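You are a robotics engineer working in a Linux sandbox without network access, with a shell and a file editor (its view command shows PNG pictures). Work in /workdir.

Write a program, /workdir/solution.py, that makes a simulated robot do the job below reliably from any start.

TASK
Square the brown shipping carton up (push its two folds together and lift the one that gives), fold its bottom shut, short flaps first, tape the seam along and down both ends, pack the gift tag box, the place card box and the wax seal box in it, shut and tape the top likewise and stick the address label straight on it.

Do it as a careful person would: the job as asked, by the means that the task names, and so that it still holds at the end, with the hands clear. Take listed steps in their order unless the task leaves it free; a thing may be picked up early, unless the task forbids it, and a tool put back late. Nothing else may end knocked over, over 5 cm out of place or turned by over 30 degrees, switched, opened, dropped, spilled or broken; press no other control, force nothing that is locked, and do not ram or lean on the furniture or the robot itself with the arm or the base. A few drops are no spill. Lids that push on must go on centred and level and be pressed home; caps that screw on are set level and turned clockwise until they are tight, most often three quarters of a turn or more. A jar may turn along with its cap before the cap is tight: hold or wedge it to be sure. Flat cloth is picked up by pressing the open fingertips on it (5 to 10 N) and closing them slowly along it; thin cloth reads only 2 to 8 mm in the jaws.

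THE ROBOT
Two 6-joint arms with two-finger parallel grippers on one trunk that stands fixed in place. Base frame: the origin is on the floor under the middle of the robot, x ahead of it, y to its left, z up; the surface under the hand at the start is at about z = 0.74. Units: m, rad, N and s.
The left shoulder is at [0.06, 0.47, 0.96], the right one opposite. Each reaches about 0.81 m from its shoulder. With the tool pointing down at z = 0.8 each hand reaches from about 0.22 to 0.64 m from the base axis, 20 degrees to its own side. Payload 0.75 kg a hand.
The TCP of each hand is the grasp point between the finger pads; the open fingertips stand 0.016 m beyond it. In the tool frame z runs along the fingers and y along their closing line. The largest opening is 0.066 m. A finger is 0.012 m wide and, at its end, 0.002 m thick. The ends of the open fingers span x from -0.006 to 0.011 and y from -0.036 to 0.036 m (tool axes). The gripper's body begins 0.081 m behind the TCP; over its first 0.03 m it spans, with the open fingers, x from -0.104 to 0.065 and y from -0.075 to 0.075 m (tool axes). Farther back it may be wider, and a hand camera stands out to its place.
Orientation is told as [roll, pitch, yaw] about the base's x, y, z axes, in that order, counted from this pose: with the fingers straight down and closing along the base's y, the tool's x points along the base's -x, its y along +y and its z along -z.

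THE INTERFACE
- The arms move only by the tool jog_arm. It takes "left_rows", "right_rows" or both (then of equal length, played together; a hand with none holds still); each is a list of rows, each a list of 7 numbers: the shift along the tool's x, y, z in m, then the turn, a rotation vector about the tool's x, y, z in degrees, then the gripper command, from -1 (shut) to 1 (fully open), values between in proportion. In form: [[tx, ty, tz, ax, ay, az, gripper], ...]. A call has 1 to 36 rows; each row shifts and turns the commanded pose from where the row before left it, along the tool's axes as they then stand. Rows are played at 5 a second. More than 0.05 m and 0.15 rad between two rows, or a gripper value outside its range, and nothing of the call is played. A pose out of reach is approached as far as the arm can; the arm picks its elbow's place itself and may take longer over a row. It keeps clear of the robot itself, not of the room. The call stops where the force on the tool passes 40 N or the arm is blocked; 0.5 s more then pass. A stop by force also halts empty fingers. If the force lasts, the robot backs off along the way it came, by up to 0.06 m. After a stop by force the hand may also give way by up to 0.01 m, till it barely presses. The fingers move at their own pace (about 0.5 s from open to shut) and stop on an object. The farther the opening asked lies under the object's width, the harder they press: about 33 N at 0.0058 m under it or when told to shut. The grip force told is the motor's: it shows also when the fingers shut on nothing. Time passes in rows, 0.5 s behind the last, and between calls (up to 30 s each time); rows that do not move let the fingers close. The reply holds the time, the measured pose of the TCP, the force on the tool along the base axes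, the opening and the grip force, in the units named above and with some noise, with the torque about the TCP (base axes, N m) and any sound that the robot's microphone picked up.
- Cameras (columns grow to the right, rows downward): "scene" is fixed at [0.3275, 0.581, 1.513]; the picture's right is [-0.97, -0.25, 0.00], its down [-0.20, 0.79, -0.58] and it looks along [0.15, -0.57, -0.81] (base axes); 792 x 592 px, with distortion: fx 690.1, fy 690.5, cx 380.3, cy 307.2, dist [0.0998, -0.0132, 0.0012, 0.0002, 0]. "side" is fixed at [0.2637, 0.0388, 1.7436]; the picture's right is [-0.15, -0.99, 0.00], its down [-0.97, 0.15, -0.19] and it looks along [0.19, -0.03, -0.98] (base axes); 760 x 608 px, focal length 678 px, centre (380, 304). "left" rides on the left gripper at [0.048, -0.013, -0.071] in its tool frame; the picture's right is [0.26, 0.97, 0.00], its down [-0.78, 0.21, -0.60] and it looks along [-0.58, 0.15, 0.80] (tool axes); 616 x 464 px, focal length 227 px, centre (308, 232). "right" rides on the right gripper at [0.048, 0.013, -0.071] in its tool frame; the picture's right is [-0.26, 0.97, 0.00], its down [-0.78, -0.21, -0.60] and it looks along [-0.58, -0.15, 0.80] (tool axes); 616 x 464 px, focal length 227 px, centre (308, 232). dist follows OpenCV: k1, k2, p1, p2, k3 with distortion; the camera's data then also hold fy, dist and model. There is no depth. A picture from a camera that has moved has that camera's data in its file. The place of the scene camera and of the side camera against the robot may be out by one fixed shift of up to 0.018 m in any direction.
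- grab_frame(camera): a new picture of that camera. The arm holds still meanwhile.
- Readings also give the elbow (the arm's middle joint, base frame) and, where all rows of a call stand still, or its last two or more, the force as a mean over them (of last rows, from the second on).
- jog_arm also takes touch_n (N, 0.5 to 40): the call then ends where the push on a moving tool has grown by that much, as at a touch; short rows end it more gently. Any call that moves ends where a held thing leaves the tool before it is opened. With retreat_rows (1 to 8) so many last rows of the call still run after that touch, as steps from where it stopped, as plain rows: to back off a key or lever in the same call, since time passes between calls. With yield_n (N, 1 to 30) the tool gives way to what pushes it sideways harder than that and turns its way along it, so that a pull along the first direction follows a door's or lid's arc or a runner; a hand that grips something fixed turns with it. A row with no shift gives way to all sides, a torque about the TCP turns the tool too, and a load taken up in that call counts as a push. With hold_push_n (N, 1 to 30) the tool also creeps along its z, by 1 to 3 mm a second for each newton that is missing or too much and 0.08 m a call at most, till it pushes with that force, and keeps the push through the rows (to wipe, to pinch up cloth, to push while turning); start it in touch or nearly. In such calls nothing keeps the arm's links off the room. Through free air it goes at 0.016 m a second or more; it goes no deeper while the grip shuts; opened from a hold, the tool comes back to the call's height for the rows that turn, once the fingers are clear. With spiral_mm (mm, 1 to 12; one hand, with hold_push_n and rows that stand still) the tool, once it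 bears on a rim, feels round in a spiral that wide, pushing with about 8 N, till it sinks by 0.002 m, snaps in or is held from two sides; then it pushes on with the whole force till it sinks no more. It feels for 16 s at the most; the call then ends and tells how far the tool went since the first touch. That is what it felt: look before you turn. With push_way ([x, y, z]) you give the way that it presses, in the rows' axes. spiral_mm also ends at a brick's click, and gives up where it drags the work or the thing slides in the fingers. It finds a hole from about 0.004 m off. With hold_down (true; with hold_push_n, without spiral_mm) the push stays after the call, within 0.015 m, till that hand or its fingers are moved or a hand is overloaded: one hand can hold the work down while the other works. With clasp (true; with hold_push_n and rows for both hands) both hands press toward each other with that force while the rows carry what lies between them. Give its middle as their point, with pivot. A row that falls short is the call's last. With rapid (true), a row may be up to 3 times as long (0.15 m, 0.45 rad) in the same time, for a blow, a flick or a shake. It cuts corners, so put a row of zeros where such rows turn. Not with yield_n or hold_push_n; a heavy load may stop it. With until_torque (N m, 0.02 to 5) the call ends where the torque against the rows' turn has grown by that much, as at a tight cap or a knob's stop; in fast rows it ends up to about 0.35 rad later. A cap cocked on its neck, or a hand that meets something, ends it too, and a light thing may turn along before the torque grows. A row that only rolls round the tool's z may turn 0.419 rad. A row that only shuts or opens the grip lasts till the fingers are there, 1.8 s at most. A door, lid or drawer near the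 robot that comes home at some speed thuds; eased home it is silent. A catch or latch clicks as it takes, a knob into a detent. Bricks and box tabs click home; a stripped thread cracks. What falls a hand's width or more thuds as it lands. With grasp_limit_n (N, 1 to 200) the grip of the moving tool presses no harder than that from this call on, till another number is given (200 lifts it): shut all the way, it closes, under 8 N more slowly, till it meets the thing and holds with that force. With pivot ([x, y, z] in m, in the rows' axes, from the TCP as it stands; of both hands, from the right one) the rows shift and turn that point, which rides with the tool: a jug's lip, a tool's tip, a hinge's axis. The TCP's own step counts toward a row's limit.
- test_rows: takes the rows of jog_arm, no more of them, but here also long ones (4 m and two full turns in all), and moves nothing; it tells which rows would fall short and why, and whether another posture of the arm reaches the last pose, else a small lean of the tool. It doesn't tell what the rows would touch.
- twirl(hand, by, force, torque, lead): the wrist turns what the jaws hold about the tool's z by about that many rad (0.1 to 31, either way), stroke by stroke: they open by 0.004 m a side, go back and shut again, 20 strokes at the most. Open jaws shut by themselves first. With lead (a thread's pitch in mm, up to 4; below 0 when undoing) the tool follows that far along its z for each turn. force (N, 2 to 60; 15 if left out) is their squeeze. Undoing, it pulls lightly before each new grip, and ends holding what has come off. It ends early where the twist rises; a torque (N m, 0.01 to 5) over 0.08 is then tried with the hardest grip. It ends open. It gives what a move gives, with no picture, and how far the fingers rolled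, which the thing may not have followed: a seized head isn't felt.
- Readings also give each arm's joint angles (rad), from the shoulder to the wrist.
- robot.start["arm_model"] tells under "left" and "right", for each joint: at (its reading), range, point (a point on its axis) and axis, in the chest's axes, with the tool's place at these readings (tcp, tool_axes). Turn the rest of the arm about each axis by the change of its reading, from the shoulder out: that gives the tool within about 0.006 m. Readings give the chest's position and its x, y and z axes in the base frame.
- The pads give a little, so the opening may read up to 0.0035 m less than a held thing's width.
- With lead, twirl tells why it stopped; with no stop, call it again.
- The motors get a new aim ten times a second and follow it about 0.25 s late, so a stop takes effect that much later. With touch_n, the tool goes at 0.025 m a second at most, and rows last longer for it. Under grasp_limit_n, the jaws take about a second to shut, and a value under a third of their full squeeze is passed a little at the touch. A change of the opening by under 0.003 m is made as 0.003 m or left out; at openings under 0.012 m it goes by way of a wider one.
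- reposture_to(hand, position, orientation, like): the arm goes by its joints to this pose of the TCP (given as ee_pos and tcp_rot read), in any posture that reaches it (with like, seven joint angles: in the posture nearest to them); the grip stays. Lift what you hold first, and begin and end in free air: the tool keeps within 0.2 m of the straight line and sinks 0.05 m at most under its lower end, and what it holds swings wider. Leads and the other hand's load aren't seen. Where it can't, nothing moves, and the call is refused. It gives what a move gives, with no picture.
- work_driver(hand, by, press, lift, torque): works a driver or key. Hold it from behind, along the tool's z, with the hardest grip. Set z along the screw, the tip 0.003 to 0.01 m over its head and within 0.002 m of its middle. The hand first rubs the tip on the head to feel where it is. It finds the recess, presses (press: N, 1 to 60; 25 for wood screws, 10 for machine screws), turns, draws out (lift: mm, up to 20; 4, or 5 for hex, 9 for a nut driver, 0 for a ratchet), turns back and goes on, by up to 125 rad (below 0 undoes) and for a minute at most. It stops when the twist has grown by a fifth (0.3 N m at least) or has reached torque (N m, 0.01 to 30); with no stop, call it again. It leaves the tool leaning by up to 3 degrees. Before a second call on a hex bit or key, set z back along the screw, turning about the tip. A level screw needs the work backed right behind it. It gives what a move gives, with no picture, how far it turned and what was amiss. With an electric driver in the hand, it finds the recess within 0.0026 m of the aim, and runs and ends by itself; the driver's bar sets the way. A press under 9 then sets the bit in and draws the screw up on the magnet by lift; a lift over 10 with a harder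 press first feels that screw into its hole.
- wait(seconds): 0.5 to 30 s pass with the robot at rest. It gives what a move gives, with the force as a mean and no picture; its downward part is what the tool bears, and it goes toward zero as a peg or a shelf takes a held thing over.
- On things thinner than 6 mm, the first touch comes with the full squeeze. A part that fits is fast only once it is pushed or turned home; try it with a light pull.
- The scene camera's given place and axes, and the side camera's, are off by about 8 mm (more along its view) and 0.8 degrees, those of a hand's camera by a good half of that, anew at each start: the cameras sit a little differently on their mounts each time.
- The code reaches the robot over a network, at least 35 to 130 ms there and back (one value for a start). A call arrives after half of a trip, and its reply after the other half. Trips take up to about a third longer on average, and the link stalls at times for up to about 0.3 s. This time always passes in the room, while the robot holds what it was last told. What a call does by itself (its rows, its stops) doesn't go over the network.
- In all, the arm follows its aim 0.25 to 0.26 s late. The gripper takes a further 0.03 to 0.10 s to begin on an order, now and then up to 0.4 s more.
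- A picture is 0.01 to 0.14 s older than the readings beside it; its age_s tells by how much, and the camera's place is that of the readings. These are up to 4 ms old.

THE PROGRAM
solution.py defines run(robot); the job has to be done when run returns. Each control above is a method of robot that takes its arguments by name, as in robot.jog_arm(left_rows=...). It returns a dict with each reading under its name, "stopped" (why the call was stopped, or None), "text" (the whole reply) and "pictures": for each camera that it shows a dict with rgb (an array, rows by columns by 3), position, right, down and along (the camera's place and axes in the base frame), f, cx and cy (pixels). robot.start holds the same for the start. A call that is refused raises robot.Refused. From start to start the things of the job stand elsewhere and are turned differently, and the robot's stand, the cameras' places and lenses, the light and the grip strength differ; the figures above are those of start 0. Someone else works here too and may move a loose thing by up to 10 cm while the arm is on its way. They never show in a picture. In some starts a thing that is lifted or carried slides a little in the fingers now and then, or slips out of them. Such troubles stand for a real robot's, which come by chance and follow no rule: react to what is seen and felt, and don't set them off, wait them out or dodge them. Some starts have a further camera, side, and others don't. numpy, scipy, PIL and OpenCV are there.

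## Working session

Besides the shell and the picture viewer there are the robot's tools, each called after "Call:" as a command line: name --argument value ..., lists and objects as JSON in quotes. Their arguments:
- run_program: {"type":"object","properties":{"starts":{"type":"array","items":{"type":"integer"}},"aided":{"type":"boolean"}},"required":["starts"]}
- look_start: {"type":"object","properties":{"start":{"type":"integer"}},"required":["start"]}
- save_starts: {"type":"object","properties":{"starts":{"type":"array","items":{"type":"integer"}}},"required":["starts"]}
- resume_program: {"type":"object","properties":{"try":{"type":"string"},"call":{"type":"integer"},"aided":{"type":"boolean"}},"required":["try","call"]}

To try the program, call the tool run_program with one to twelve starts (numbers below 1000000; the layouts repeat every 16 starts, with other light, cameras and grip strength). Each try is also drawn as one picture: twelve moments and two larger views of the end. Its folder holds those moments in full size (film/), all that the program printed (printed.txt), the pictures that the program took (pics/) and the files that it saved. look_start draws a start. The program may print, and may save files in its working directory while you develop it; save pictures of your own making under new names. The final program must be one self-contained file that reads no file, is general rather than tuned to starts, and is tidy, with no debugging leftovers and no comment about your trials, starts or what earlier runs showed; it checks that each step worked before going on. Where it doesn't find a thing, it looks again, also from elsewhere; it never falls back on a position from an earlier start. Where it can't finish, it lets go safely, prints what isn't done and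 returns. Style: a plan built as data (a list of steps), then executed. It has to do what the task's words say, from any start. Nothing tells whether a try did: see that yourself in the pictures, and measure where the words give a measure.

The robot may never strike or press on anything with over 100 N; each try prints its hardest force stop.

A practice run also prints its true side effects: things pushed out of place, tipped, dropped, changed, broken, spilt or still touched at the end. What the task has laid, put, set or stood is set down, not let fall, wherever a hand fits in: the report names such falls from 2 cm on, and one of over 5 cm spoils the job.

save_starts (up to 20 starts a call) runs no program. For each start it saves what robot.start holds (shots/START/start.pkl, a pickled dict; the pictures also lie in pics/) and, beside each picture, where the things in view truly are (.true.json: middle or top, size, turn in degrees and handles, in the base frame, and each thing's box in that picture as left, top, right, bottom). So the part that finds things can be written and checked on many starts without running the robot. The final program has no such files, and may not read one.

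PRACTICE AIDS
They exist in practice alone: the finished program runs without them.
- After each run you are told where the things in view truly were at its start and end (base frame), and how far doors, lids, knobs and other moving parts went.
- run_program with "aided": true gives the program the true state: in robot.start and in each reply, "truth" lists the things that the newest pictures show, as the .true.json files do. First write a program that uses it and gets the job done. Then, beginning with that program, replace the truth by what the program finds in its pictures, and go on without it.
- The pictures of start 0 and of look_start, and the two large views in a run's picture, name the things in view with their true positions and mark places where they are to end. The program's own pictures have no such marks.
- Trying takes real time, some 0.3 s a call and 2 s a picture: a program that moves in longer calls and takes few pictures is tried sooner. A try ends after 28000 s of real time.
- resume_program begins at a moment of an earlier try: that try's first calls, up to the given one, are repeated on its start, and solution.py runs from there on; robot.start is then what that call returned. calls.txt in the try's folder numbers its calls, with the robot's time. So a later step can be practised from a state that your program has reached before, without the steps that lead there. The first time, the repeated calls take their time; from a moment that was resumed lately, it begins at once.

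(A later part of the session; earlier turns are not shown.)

Call:
run_program --starts '[15,3,1]' --aided true

```text
start 15: the program ran to its end; ended at 341 s after 230 calls; force stops 0; side effects: none; picture: runs/071_start15/film.png
truly, at the start (base frame, m): brown shipping carton middle [0.482, 0.034, 0.742], turned -87.0 degrees; gift tag box middle [0.605, -0.354, 0.764], turned -165.0 degrees; brown shipping carton inside top [0.443, 0.032, 0.818], turned -87.0 degrees; place card box middle [0.462, -0.381, 0.763], turned -165.0 degrees; wax seal box middle [0.513, -0.29, 0.766], turned -165.0 degrees; address label middle [0.383, 0.266, 0.815], turned -103.0 degrees; brown shipping carton left bottom flap middle [0.401, 0.06, 0.748], turned to 0.0 degrees (shut 90.0, open 0.0); brown shipping carton front bottom flap middle [0.399, 0.029, 0.742], turned to 0.0 degrees (shut 90.0, open 0.0); brown shipping carton left wall middle [0.481, 0.064, 0.748], turned to 2.0 degrees (shut 90.0, open 0.0); label feeder middle [0.427, 0.256, 0.777], turned -103.0 degrees; brown shipping carton back bottom flap middle [0.406, -0.12, 0.751], turned to 0.0 degrees (shut 90.0, open 0.0); brown shipping carton left top flap middle [0.561, 0.068, 0.748], turned to 0.0 degrees (shut 90.0, open 0.0); brown shipping carton front top flap middle [0.566, 0.038, 0.742], turned to 0.0 degrees (shut 90.0, open 0.0); brown shipping carton back wall middle [0.49, -0.116, 0.751], turned to 178.0 degrees (shut 90.0, open 0.0); brown shipping carton back top flap middle [0.574, -0.112, 0.751], turned to 0.0 degrees (shut 90.0, open 0.0); red tape gun middle [0.58, 0.33, 0.769], turned -90.0 degrees
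truly, at the end (base frame, m): brown shipping carton middle [0.299, 0.029, 0.861], turned -81.0 degrees; gift tag box middle [0.605, -0.354, 0.764], turned -165.0 degrees; brown shipping carton inside top [0.375, 0.041, 0.901], turned -81.0 degrees; place card box middle [0.462, -0.381, 0.763], turned -165.0 degrees; wax seal box middle [0.513, -0.29, 0.766], turned -165.0 degrees; address label middle [0.383, 0.266, 0.815], turned -103.0 degrees; brown shipping carton left bottom flap middle [0.364, 0.111, 0.903], turned to 89.8 degrees (shut 90.0, open 0.0); brown shipping carton right bottom flap middle [0.385, -0.025, 0.903], turned to 89.8 degrees (shut 90.0, open 0.0); brown shipping carton left wall middle [0.358, 0.148, 0.861], turned to 90.9 degrees (shut 90.0, open 0.0); brown shipping carton right wall middle [0.392, -0.063, 0.861], turned to 90.9 degrees (shut 90.0, open 0.0); brown shipping carton front bottom flap middle [0.337, 0.035, 0.907], turned to 90.1 degrees (shut 90.0, open 0.0); brown shipping carton back bottom flap middle [0.413, 0.05, 0.907], turned to 90.0 degrees (shut 90.0, open 0.0); brown shipping carton left top flap middle [0.358, 0.148, 0.782], turned to 0.0 degrees (shut 90.0, open 0.0); brown shipping carton right top flap middle [0.392, -0.063, 0.782], turned to -0.0 degrees (shut 90.0, open 0.0); brown shipping carton back wall middle [0.45, 0.056, 0.861], turned to 89.1 degrees (shut 90.0, open 0.0); label feeder middle [0.427, 0.256, 0.777], turned -103.0 degrees
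truly, parts that move: brown shipping carton left bottom flap turns from 90 (shut) to 0 (open) degrees: 0 at the start, 0 to 102.2 on the way, 89.8 at the end; brown shipping carton front bottom flap turns from 90 (shut) to 0 (open) degrees: 0 at the start, 0 to 90.2 on the way, 90.1 at the end; brown shipping carton left wall turns from 90 (shut) to 0 (open) degrees: 2 at the start, 2 to 135 on the way, 90.9 at the end; brown shipping carton back bottom flap turns from 90 (shut) to 0 (open) degrees: 0 at the start, -1.1 to 90.1 on the way, 90 at the end; brown shipping carton left top flap turns from 90 (shut) to 0 (open) degrees: 0 at the start, 0 to 0 on the way, 0 at the end; brown shipping carton front top flap turns from 90 (shut) to 0 (open) degrees: 0 at the start, 0 to 9.6 on the way, 1.1 at the end; brown shipping carton back wall turns from 90 (shut) to 0 (open) degrees: 178 at the start, 45 to 178 on the way, 89.1 at the end; brown shipping carton back top flap turns from 90 (shut) to 0 (open) degrees: 0 at the start, 0 to 2 on the way, 1.1 at the end

start 3: the program ran to its end; ended at 402 s after 273 calls; force stops 0; side effects: none; picture: runs/071_start3/film.png
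truly, at the start (base frame, m): gift tag box middle [0.426, -0.323, 0.764], turned 15.0 degrees; brown shipping carton inside top [0.402, 0.038, 0.818], turned -81.0 degrees; place card box middle [0.569, -0.295, 0.763], turned 15.0 degrees; wax seal box middle [0.519, -0.386, 0.766], turned 15.0 degrees; address label middle [0.328, 0.32, 0.815], turned -80.0 degrees; brown shipping carton left bottom flap middle [0.358, 0.061, 0.748], turned to 0.0 degrees (shut 90.0, open 0.0); brown shipping carton front bottom flap middle [0.359, 0.03, 0.742], turned to 0.0 degrees (shut 90.0, open 0.0); brown shipping carton left wall middle [0.437, 0.074, 0.748], turned to 2.0 degrees (shut 90.0, open 0.0); label feeder middle [0.372, 0.328, 0.777], turned -80.0 degrees; brown shipping carton left top flap middle [0.516, 0.086, 0.748], turned to 0.0 degrees (shut 90.0, open 0.0); brown shipping carton front top flap middle [0.524, 0.057, 0.742], turned to 0.0 degrees (shut 90.0, open 0.0); brown shipping carton back bottom flap middle [0.383, -0.118, 0.751], turned to 0.0 degrees (shut 90.0, open 0.0); brown shipping carton back wall middle [0.465, -0.104, 0.751], turned to 178.0 degrees (shut 90.0, open 0.0); brown shipping carton right bottom flap middle [0.391, -0.147, 0.744], turned to -0.0 degrees (shut 90.0, open 0.0); brown shipping carton right wall middle [0.47, -0.134, 0.744], turned to 2.0 degrees (shut 90.0, open 0.0); brown shipping carton back top flap middle [0.548, -0.091, 0.751], turned to 0.0 degrees (shut 90.0, open 0.0)
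truly, at the end (base frame, m): brown shipping carton middle [0.455, 0.023, 0.787], turned -80.0 degrees; gift tag box middle [0.418, -0.043, 0.763], turned -80.0 degrees; place card box middle [0.569, -0.295, 0.763], turned 15.0 degrees; wax seal box middle [0.519, -0.386, 0.766], turned 15.0 degrees; address label middle [0.328, 0.32, 0.815], turned -80.0 degrees; brown shipping carton front top flap middle [0.455, 0.023, 0.871], turned to 0.1 degrees (shut 90.0, open 0.0); brown shipping carton right top flap middle [0.398, -0.094, 0.867], turned to -0.6 degrees (shut 90.0, open 0.0); brown shipping carton back top flap middle [0.304, -0.001, 0.871], turned to 0.9 degrees (shut 90.0, open 0.0); brown shipping carton left top flap middle [0.36, 0.116, 0.867], turned to 0.0 degrees (shut 90.0, open 0.0); brown shipping carton right wall middle [0.398, -0.094, 0.787], turned to 91.4 degrees (shut 90.0, open 0.0); brown shipping carton back wall middle [0.303, -0.001, 0.787], turned to 88.6 degrees (shut 90.0, open 0.0); brown shipping carton left wall middle [0.36, 0.116, 0.787], turned to 91.4 degrees (shut 90.0, open 0.0); brown shipping carton front bottom flap middle [0.417, 0.016, 0.742], turned to 90.2 degrees (shut 90.0, open 0.0); brown shipping carton right bottom flap middle [0.392, -0.056, 0.746], turned to 89.9 degrees (shut 90.0, open 0.0); brown shipping carton left bottom flap middle [0.366, 0.079, 0.746], turned to 89.9 degrees (shut 90.0, open 0.0); brown shipping carton back bottom flap middle [0.341, 0.006, 0.742], turned to 90.2 degrees (shut 90.0, open 0.0)
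truly, parts that move: brown shipping carton left bottom flap turns from 90 (shut) to 0 (open) degrees: 0 at the start, 0 to 100.8 on the way, 89.9 at the end; brown shipping carton front bottom flap turns from 90 (shut) to 0 (open) degrees: 0 at the start, 0 to 90.3 on the way, 90.2 at the end; brown shipping carton left wall turns from 90 (shut) to 0 (open) degrees: 2 at the start, 2 to 135 on the way, 91.4 at the end; brown shipping carton left top flap turns from 90 (shut) to 0 (open) degrees: 0 at the start, 0 to 0 on the way, 0 at the end; brown shipping carton front top flap turns from 90 (shut) to 0 (open) degrees: 0 at the start, -0.3 to 3.1 on the way, 0.1 at the end; brown shipping carton back bottom flap turns from 90 (shut) to 0 (open) degrees: 0 at the start, -0.3 to 90.3 on the way, 90.2 at the end; brown shipping carton back wall turns from 90 (shut) to 0 (open) degrees: 178 at the start, 45 to 178 on the way, 88.6 at the end; brown shipping carton right bottom flap turns from 90 (shut) to 0 (open) degrees: -0 at the start, -0 to 100.8 on the way, 89.9 at the end

start 1: the program ran to its end; ended at 93 s after 72 calls; force stops 0; side effects: none; picture: runs/071_start1/film.png
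truly, at the start (base frame, m): brown shipping carton middle [0.543, 0.19, 0.742], turned -104.0 degrees; gift tag box middle [0.638, -0.346, 0.764], turned 154.0 degrees; brown shipping carton inside top [0.504, 0.2, 0.818], turned -104.0 degrees; place card box middle [0.513, -0.273, 0.763], turned 154.0 degrees; wax seal box middle [0.61, -0.237, 0.766], turned 154.0 degrees; address label middle [0.449, 0.466, 0.815], turned -76.0 degrees; brown shipping carton left bottom flap middle [0.472, 0.239, 0.748], turned to 0.0 degrees (shut 90.0, open 0.0); brown shipping carton front bottom flap middle [0.461, 0.21, 0.742], turned to 0.0 degrees (shut 90.0, open 0.0); brown shipping carton back bottom flap middle [0.425, 0.065, 0.751], turned to 0.0 degrees (shut 90.0, open 0.0); brown shipping carton left wall middle [0.55, 0.219, 0.748], turned to 2.0 degrees (shut 90.0, open 0.0); brown shipping carton back wall middle [0.506, 0.044, 0.751], turned to 178.0 degrees (shut 90.0, open 0.0); brown shipping carton left top flap middle [0.627, 0.2, 0.748], turned to 0.0 degrees (shut 90.0, open 0.0); label feeder middle [0.492, 0.478, 0.777], turned -76.0 degrees; brown shipping carton front top flap middle [0.624, 0.17, 0.742], turned to 0.0 degrees (shut 90.0, open 0.0); brown shipping carton back top flap middle [0.588, 0.024, 0.751], turned to 0.0 degrees (shut 90.0, open 0.0); order board middle [0.584, -0.286, 0.744], turned 154.0 degrees
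truly, at the end (base frame, m): brown shipping carton middle [0.524, 0.148, 0.742], turned -89.0 degrees; gift tag box middle [0.638, -0.346, 0.764], turned 154.0 degrees; brown shipping carton inside top [0.484, 0.147, 0.819], turned -89.0 degrees; place card box middle [0.513, -0.273, 0.763], turned 154.0 degrees; wax seal box middle [0.61, -0.237, 0.766], turned 154.0 degrees; address label middle [0.449, 0.466, 0.815], turned -76.0 degrees; brown shipping carton back bottom flap middle [0.442, 0.037, 0.848], turned to 0.5 degrees (shut 90.0, open 0.0); brown shipping carton left bottom flap middle [0.443, 0.198, 0.796], turned to 0.0 degrees (shut 90.0, open 0.0); brown shipping carton back wall middle [0.525, 0.038, 0.848], turned to 137.0 degrees (shut 90.0, open 0.0); brown shipping carton left wall middle [0.523, 0.199, 0.796], turned to 43.0 degrees (shut 90.0, open 0.0); brown shipping carton right bottom flap middle [0.446, -0.014, 0.793], turned to -0.0 degrees (shut 90.0, open 0.0); brown shipping carton front bottom flap middle [0.44, 0.147, 0.742], turned to -0.0 degrees (shut 90.0, open 0.0); brown shipping carton back top flap middle [0.609, 0.039, 0.848], turned to 0.0 degrees (shut 90.0, open 0.0); brown shipping carton right wall middle [0.526, -0.013, 0.794], turned to 43.0 degrees (shut 90.0, open 0.0); brown shipping carton left top flap middle [0.603, 0.2, 0.796], turned to 0.0 degrees (shut 90.0, open 0.0); brown shipping carton right top flap middle [0.606, -0.012, 0.793], turned to -0.0 degrees (shut 90.0, open 0.0)
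truly, parts that move: brown shipping carton left bottom flap turns from 90 (shut) to 0 (open) degrees: 0 at the start, 0 to 0 on the way, 0 at the end; brown shipping carton front bottom flap turns from 90 (shut) to 0 (open) degrees: 0 at the start, 0 to 0.1 on the way, -0 at the end; brown shipping carton back bottom flap turns from 90 (shut) to 0 (open) degrees: 0 at the start, 0 to 0.5 on the way, 0.5 at the end; brown shipping carton left wall turns from 90 (shut) to 0 (open) degrees: 2 at the start, 2 to 100.8 on the way, 43 at the end; brown shipping carton back wall turns from 90 (shut) to 0 (open) degrees: 178 at the start, 79.2 to 178 on the way, 137 at the end; brown shipping carton left top flap turns from 90 (shut) to 0 (open) degrees: 0 at the start, 0 to 0 on the way, 0 at the end; brown shipping carton front top flap turns from 90 (shut) to 0 (open) degrees: 0 at the start, 0 to 0 on the way, 0 at the end; brown shipping carton back top flap turns from 90 (shut) to 0 (open) degrees: 0 at the start, 0 to 0 on the way, 0 at the end
```

```bash
cd /workdir && W=210 ./last 3 | grep -v "^\[3[0-9]\]   spot \(tape\|label\|gift\|place\|wax\)"
```

```text
## runs/071_start1
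--- 0 set the cameras and the arms against the mat [call 0 t=0.0]
--- 1 find the things [call 26 t=31.9]
[31]   spot lying [0.5356 0.1958] [-104.1    2.1    2.5   -3.6   -1.1   -4.2] s=0.67 d=[-72.  60.]
--- 2 lift the flat carton's fold [call 31 t=34.6]
[31]   best_site [0.511 0.15 ] -90 gain 40.7
[38]   spot lying [0.5354 0.1949] [-104.1    2.3    1.4   -1.7   -2.1   -4.9] s=0.70 d=[-0. -1.]
[46]   spot lying [0.5143 0.1515] [-90.3   2.3   0.5  -2.7   1.7  -4.7] s=0.79 d=[3. 1.]
[53]   spot lying [0.5143 0.1521] [-90.4   2.4   0.2  -2.7   1.5  -3.8] s=0.81 d=[0. 1.]
[62]   spot lying [0.5168 0.1529] [-89.7  29.1  -0.4  -4.4   1.8  -2. ] s=0.70 d=[3. 1.]
[71]   spot lying [0.5172 0.1539] [-89.3  42.8  -1.1  -1.2   1.1  -3.2] s=0.77 d=[3. 2.]
--- 3 square the carton up [call 71 t=86.2]
[71]   best_site [0.525 0.08 ] -95 gain 24.1
[72]   >> ["right hand out of reach, approached as far as the arm can: row 14 (row 14: the arm can't take that pose from this posture; short by 0.023 m and 0.087 rad)"]
[72] TROUBLE a move was cut short: out of reach @play:525<glide:535<swing:553<travel:1099
## runs/071_start15
--- 0 set the cameras and the arms against the mat [call 0 t=0.0]
--- 1 find the things [call 26 t=31.4]
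[31]   spot lying [0.4874 0.0325] [-87.    1.7   1.8  -1.7  -0.4   0. ] s=0.78 d=[-33.  52.]
--- 2 lift the flat carton's fold [call 31 t=33.8]
[31]   best_site [0.507 0.052] -90 gain 1.6
[38]   spot lying [0.4873 0.034 ] [-87.2   2.1   2.8  -5.7  -0.9  -0.6] s=0.78 d=[-0.  2.]
[46]   spot lying [0.5116 0.0538] [-88.8   2.3   1.5  -5.4   0.8  -2.2] s=0.81 d=[5. 2.]
[53]   spot lying [0.5115 0.0542] [-88.9   2.5   0.3  -7.9   0.8  -4.4] s=0.80 d=[-0.  0.]
[62]   spot lying [0.5185 0.0608] [-87.3  28.6   0.3  -6.1   0.2   0.3] s=0.67 d=[7. 7.]
[71]   spot lying [0.5216 0.078 ] [-80.9  36.6  -0.1  -0.1   1.9  -4.6] s=0.74 d=[10. 24.]
--- 3 square the carton up [call 71 t=86.6]
[71]   best_site [ 0.479 -0.018] -90 gain 10.8
[78]   spot lying [0.5231 0.0804] [-82.2  30.1   1.9  -2.5   2.3  -1.8] s=0.67 d=[1. 2.]
[89]   spot lying [ 0.4968 -0.0216] [-95.1  34.3   0.3  -0.2   1.5  -1.9] s=0.79 d=[18. -4.]
[96]   spot lying [ 0.4965 -0.0217] [-95.2  34.7   0.6  -0.3   1.8   0. ] s=0.67 d=[-0. -0.]
[106]   spot lying [ 0.4979 -0.0157] [-93.8  90.9   0.2  -0.6   2.9   1.9] s=0.75 d=[1. 6.]
--- 4 stand it with its bottom up [call 106 t=142.4]
[106]   best_site [0.409 0.038] -80 gain 442.0
[113]   spot lying [ 0.4977 -0.0166] [-93.9  91.5   0.   -0.3   2.7   2.4] s=0.70 d=[-0. -1.]
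[123]   spot upturned [0.4101 0.042 ] [-80.1  89.   -0.3   1.1   1.1   1.4] s=0.75 d=[1. 4.]
--- 5 fold the bottom's short flaps [call 123 t=167.4]
[130]   spot upturned [0.4094 0.042 ] [-80.2  89.3   0.2   0.2   0.4   1.7] s=0.72 d=[-1. -0.]
[138]   spot upturned [0.4065 0.041 ] [-79.8  88.6  -0.8  57.2   0.6  57.2] s=0.77 d=[-3. -1.]
--- 6 fold the bottom's long flaps [call 138 t=185.1]
[145]   spot upturned [0.4053 0.0415] [-79.8  89.2  -0.1  56.5  -0.4  56.4] s=0.64 d=[-1.  1.]
[164]   best_site [0.409 0.038] -80 gain 0.0
[171]   spot upturned [0.4068 0.0423] [-80.1  90.   43.7  88.   43.9  87.8] s=0.79 d=[2. 1.]
--- 7 tape the bottom [call 171 t=246.8]
[171]   best_site [0.409 0.038] -80 gain 0.0
[178]   spot tape gun [0.591  0.2998 0.7687] -97.0 s=0.64 d=[-4.  6.]
[182]   gun_legs askew 1.0
[187]   check_hold [-0.0815 -0.0209  0.0027] [-1.6  0.7 -2.2] gap 0.0217
[187]   gun_legs askew 0.8
[194]   spot upturned [0.4067 0.042 ] [-80.1  90.   40.8  87.9  43.7  87.8] s=0.80 d=[-0. -0.]
[199]   gun_legs askew 0.8
[203]   >> ['heard: rip, rip, rip']
[205]   >> ['heard: snap']
[230]   spot upturned [0.3802 0.043 ] [-80.7  91.   89.6  89.9  89.9  90. ] s=0.72 d=[-27.   1.]
[230]   tape_shares [-0.    0.99 -0.3 ]
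[230] TROUBLE the tape does not run along the seam and down both ends @tape_seam:1934
## runs/071_start3
--- 0 set the cameras and the arms against the mat [call 0 t=0.0]
--- 1 find the things [call 26 t=31.3]
[31]   spot lying [0.4466 0.0598] [-80.6   1.9   2.9  -3.   -0.5  -3.9] s=0.71 d=[-73. -36.]
--- 2 lift the flat carton's fold [call 31 t=34.0]
[31]   best_site [0.479 0.08 ] -80 gain 2.1
[38]   spot lying [0.4462 0.0593] [-80.6   2.    3.1  -3.1   2.1  -4.5] s=0.70 d=[-0. -1.]
[46]   spot lying [0.4795 0.0785] [-78.2   1.6   1.3  -3.4   0.7  -7. ] s=0.83 d=[ 1. -2.]
[53]   spot lying [0.479  0.0795] [-78.5   2.4  -0.3  -3.    1.6  -4.7] s=0.87 d=[-1.  1.]
[62]   spot lying [0.4831 0.0814] [-78.1  29.2  -0.3  -4.5   3.3  -1.8] s=0.68 d=[4. 2.]
[71]   spot lying [0.4828 0.081 ] [-77.7  43.    0.5   0.9   4.1  -2. ] s=0.84 d=[4. 1.]
--- 3 square the carton up [call 71 t=88.4]
[78]   spot lying [0.4824 0.0817] [-77.8  43.3  -0.    2.5   0.5   0. ] s=0.64 d=[-0.  1.]
[88]   spot lying [0.4836 0.0846] [-76.6  91.4   0.8  -1.1  -1.3   1.4] s=0.84 d=[1. 3.]
--- 4 stand it with its bottom up [call 88 t=123.3]
[88]   best_site [0.395 0.052] -75 gain 321.4
[95]   spot lying [0.4835 0.0845] [-76.8  91.5   1.2  -1.4   0.9   1.7] s=0.83 d=[-0. -0.]
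[105]   spot upturned [0.398  0.0581] [-74.7  88.6  -0.5  -0.1   2.    2. ] s=0.83 d=[3. 6.]
--- 5 fold the bottom's short flaps [call 105 t=147.6]
[112]   spot upturned [0.3971 0.0578] [-74.9  88.8   0.2   0.1   1.4   1.7] s=0.70 d=[-1. -0.]
[120]   spot upturned [0.3969 0.0564] [-74.7  89.3  -1.2  56.1   1.9  56.3] s=0.79 d=[-0. -1.]
--- 6 fold the bottom's long flaps [call 120 t=165.8]
[127]   spot upturned [0.3959 0.0563] [-74.1  89.4  -0.5  56.1   1.   55.8] s=0.74 d=[-1. -0.]
[146]   best_site [0.396 0.056] -74 gain 0.0
[153]   spot upturned [0.3977 0.0553] [-74.6  90.2  43.4  88.   43.7  87.9] s=0.87 d=[ 2. -1.]
--- 7 tape the bottom [call 153 t=226.2]
[153]   best_site [0.398 0.055] -75 gain 0.0
[160]   spot tape gun [0.5943 0.4091 0.7699] -90.5 s=0.62 d=[0. 0.]
[164]   gun_legs askew 0.6
[169]   check_hold [-0.0802 -0.0251  0.0026] [ 0.4  0.4 -1.2] gap 0.0218
[169]   gun_legs askew 0.9
[176]   spot upturned [0.3977 0.0554] [-74.5  90.1  43.1  88.   45.8  87.9] s=0.85 d=[-0.  0.]
[181]   gun_legs askew 0.9
[185]   >> ['heard: rip, rip, rip']
[187]   >> ['heard: rip, rip, rip']
[194]   >> ['heard: rip']
[197]   >> ['heard: snap']
[211]   spot upturned [0.3884 0.0574] [-76.2  91.5  90.   90.   90.2  89.9] s=0.85 d=[-12.   1.]
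[211]   tape_shares [1. 1. 1.]
--- 8 tip the carton over [call 211 t=318.6]
[211]   best_site [0.549 0.08 ] -90 gain 44.5
[218]   spot upturned [0.3883 0.0576] [-76.1  91.4  89.9  90.   90.   89.9] s=0.74 d=[-0.  0.]
[227]   spot tipped [0.5512 0.0771] [-88.   88.6   2.2  -0.7  -1.1   1.1] s=0.86 d=[ 2. -3.]
--- 9 stand it upright [call 227 t=345.7]
[227]   best_site [0.381 0.024] -80 gain 264.1
[234]   spot tipped [0.5512 0.0771] [-88.   88.7   1.6  -0.4  -0.1   1.5] s=0.81 d=[0. 0.]
[244]   spot upright [0.3831 0.0273] [-79.9  89.    1.3  -0.2   1.6   0.7] s=0.75 d=[2. 3.]
--- 10 pack the gift tag box [call 244 t=370.3]
[251]   spot gift tag box [ 0.434  -0.3062  0.7659] 14.8 s=0.75 d=[3. 1.]
[259]   check_hold [0.0017 0.0159 0.0167] [-2.8  0.6 -2.1] gap 0.0488
[266]   spot upright [0.3835 0.028 ] [-79.9  88.8   1.3   0.2   1.9   0.9] s=0.71 d=[0. 1.]
[272]   seen_inside False
[273] TROUBLE the gift tag box is not to be seen in the carton @pack:1640
```

```bash
cd /workdir; ls; wc -l src/*.py
```

```text
__pycache__
bak
calib.pkl
dry.py
e.py
ed.py
fitarm.py
fold.py
full.py
grid.py
last
lg.py
lib.py
mk
mkworlds.py
mont.py
offl.py
old
pics
runs
shots
solution.py
src
start0
t.py
truthlib.py
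v
worlds.pkl
worlds16.pkl
   144 src/a_geo.py
   189 src/b_vis.py
   303 src/c_rig.py
   331 src/d_models.py
    34 src/e_shapes.py
   225 src/f_cell.py
   103 src/g_site.py
   121 src/h_square.py
    95 src/i_turn.py
    96 src/j_pack.py
   140 src/k_fold.py
   153 src/l_tape.py
    75 src/m_label.py
    49 src/y_plan.py
   156 src/z_dev.py
  2214 total
```

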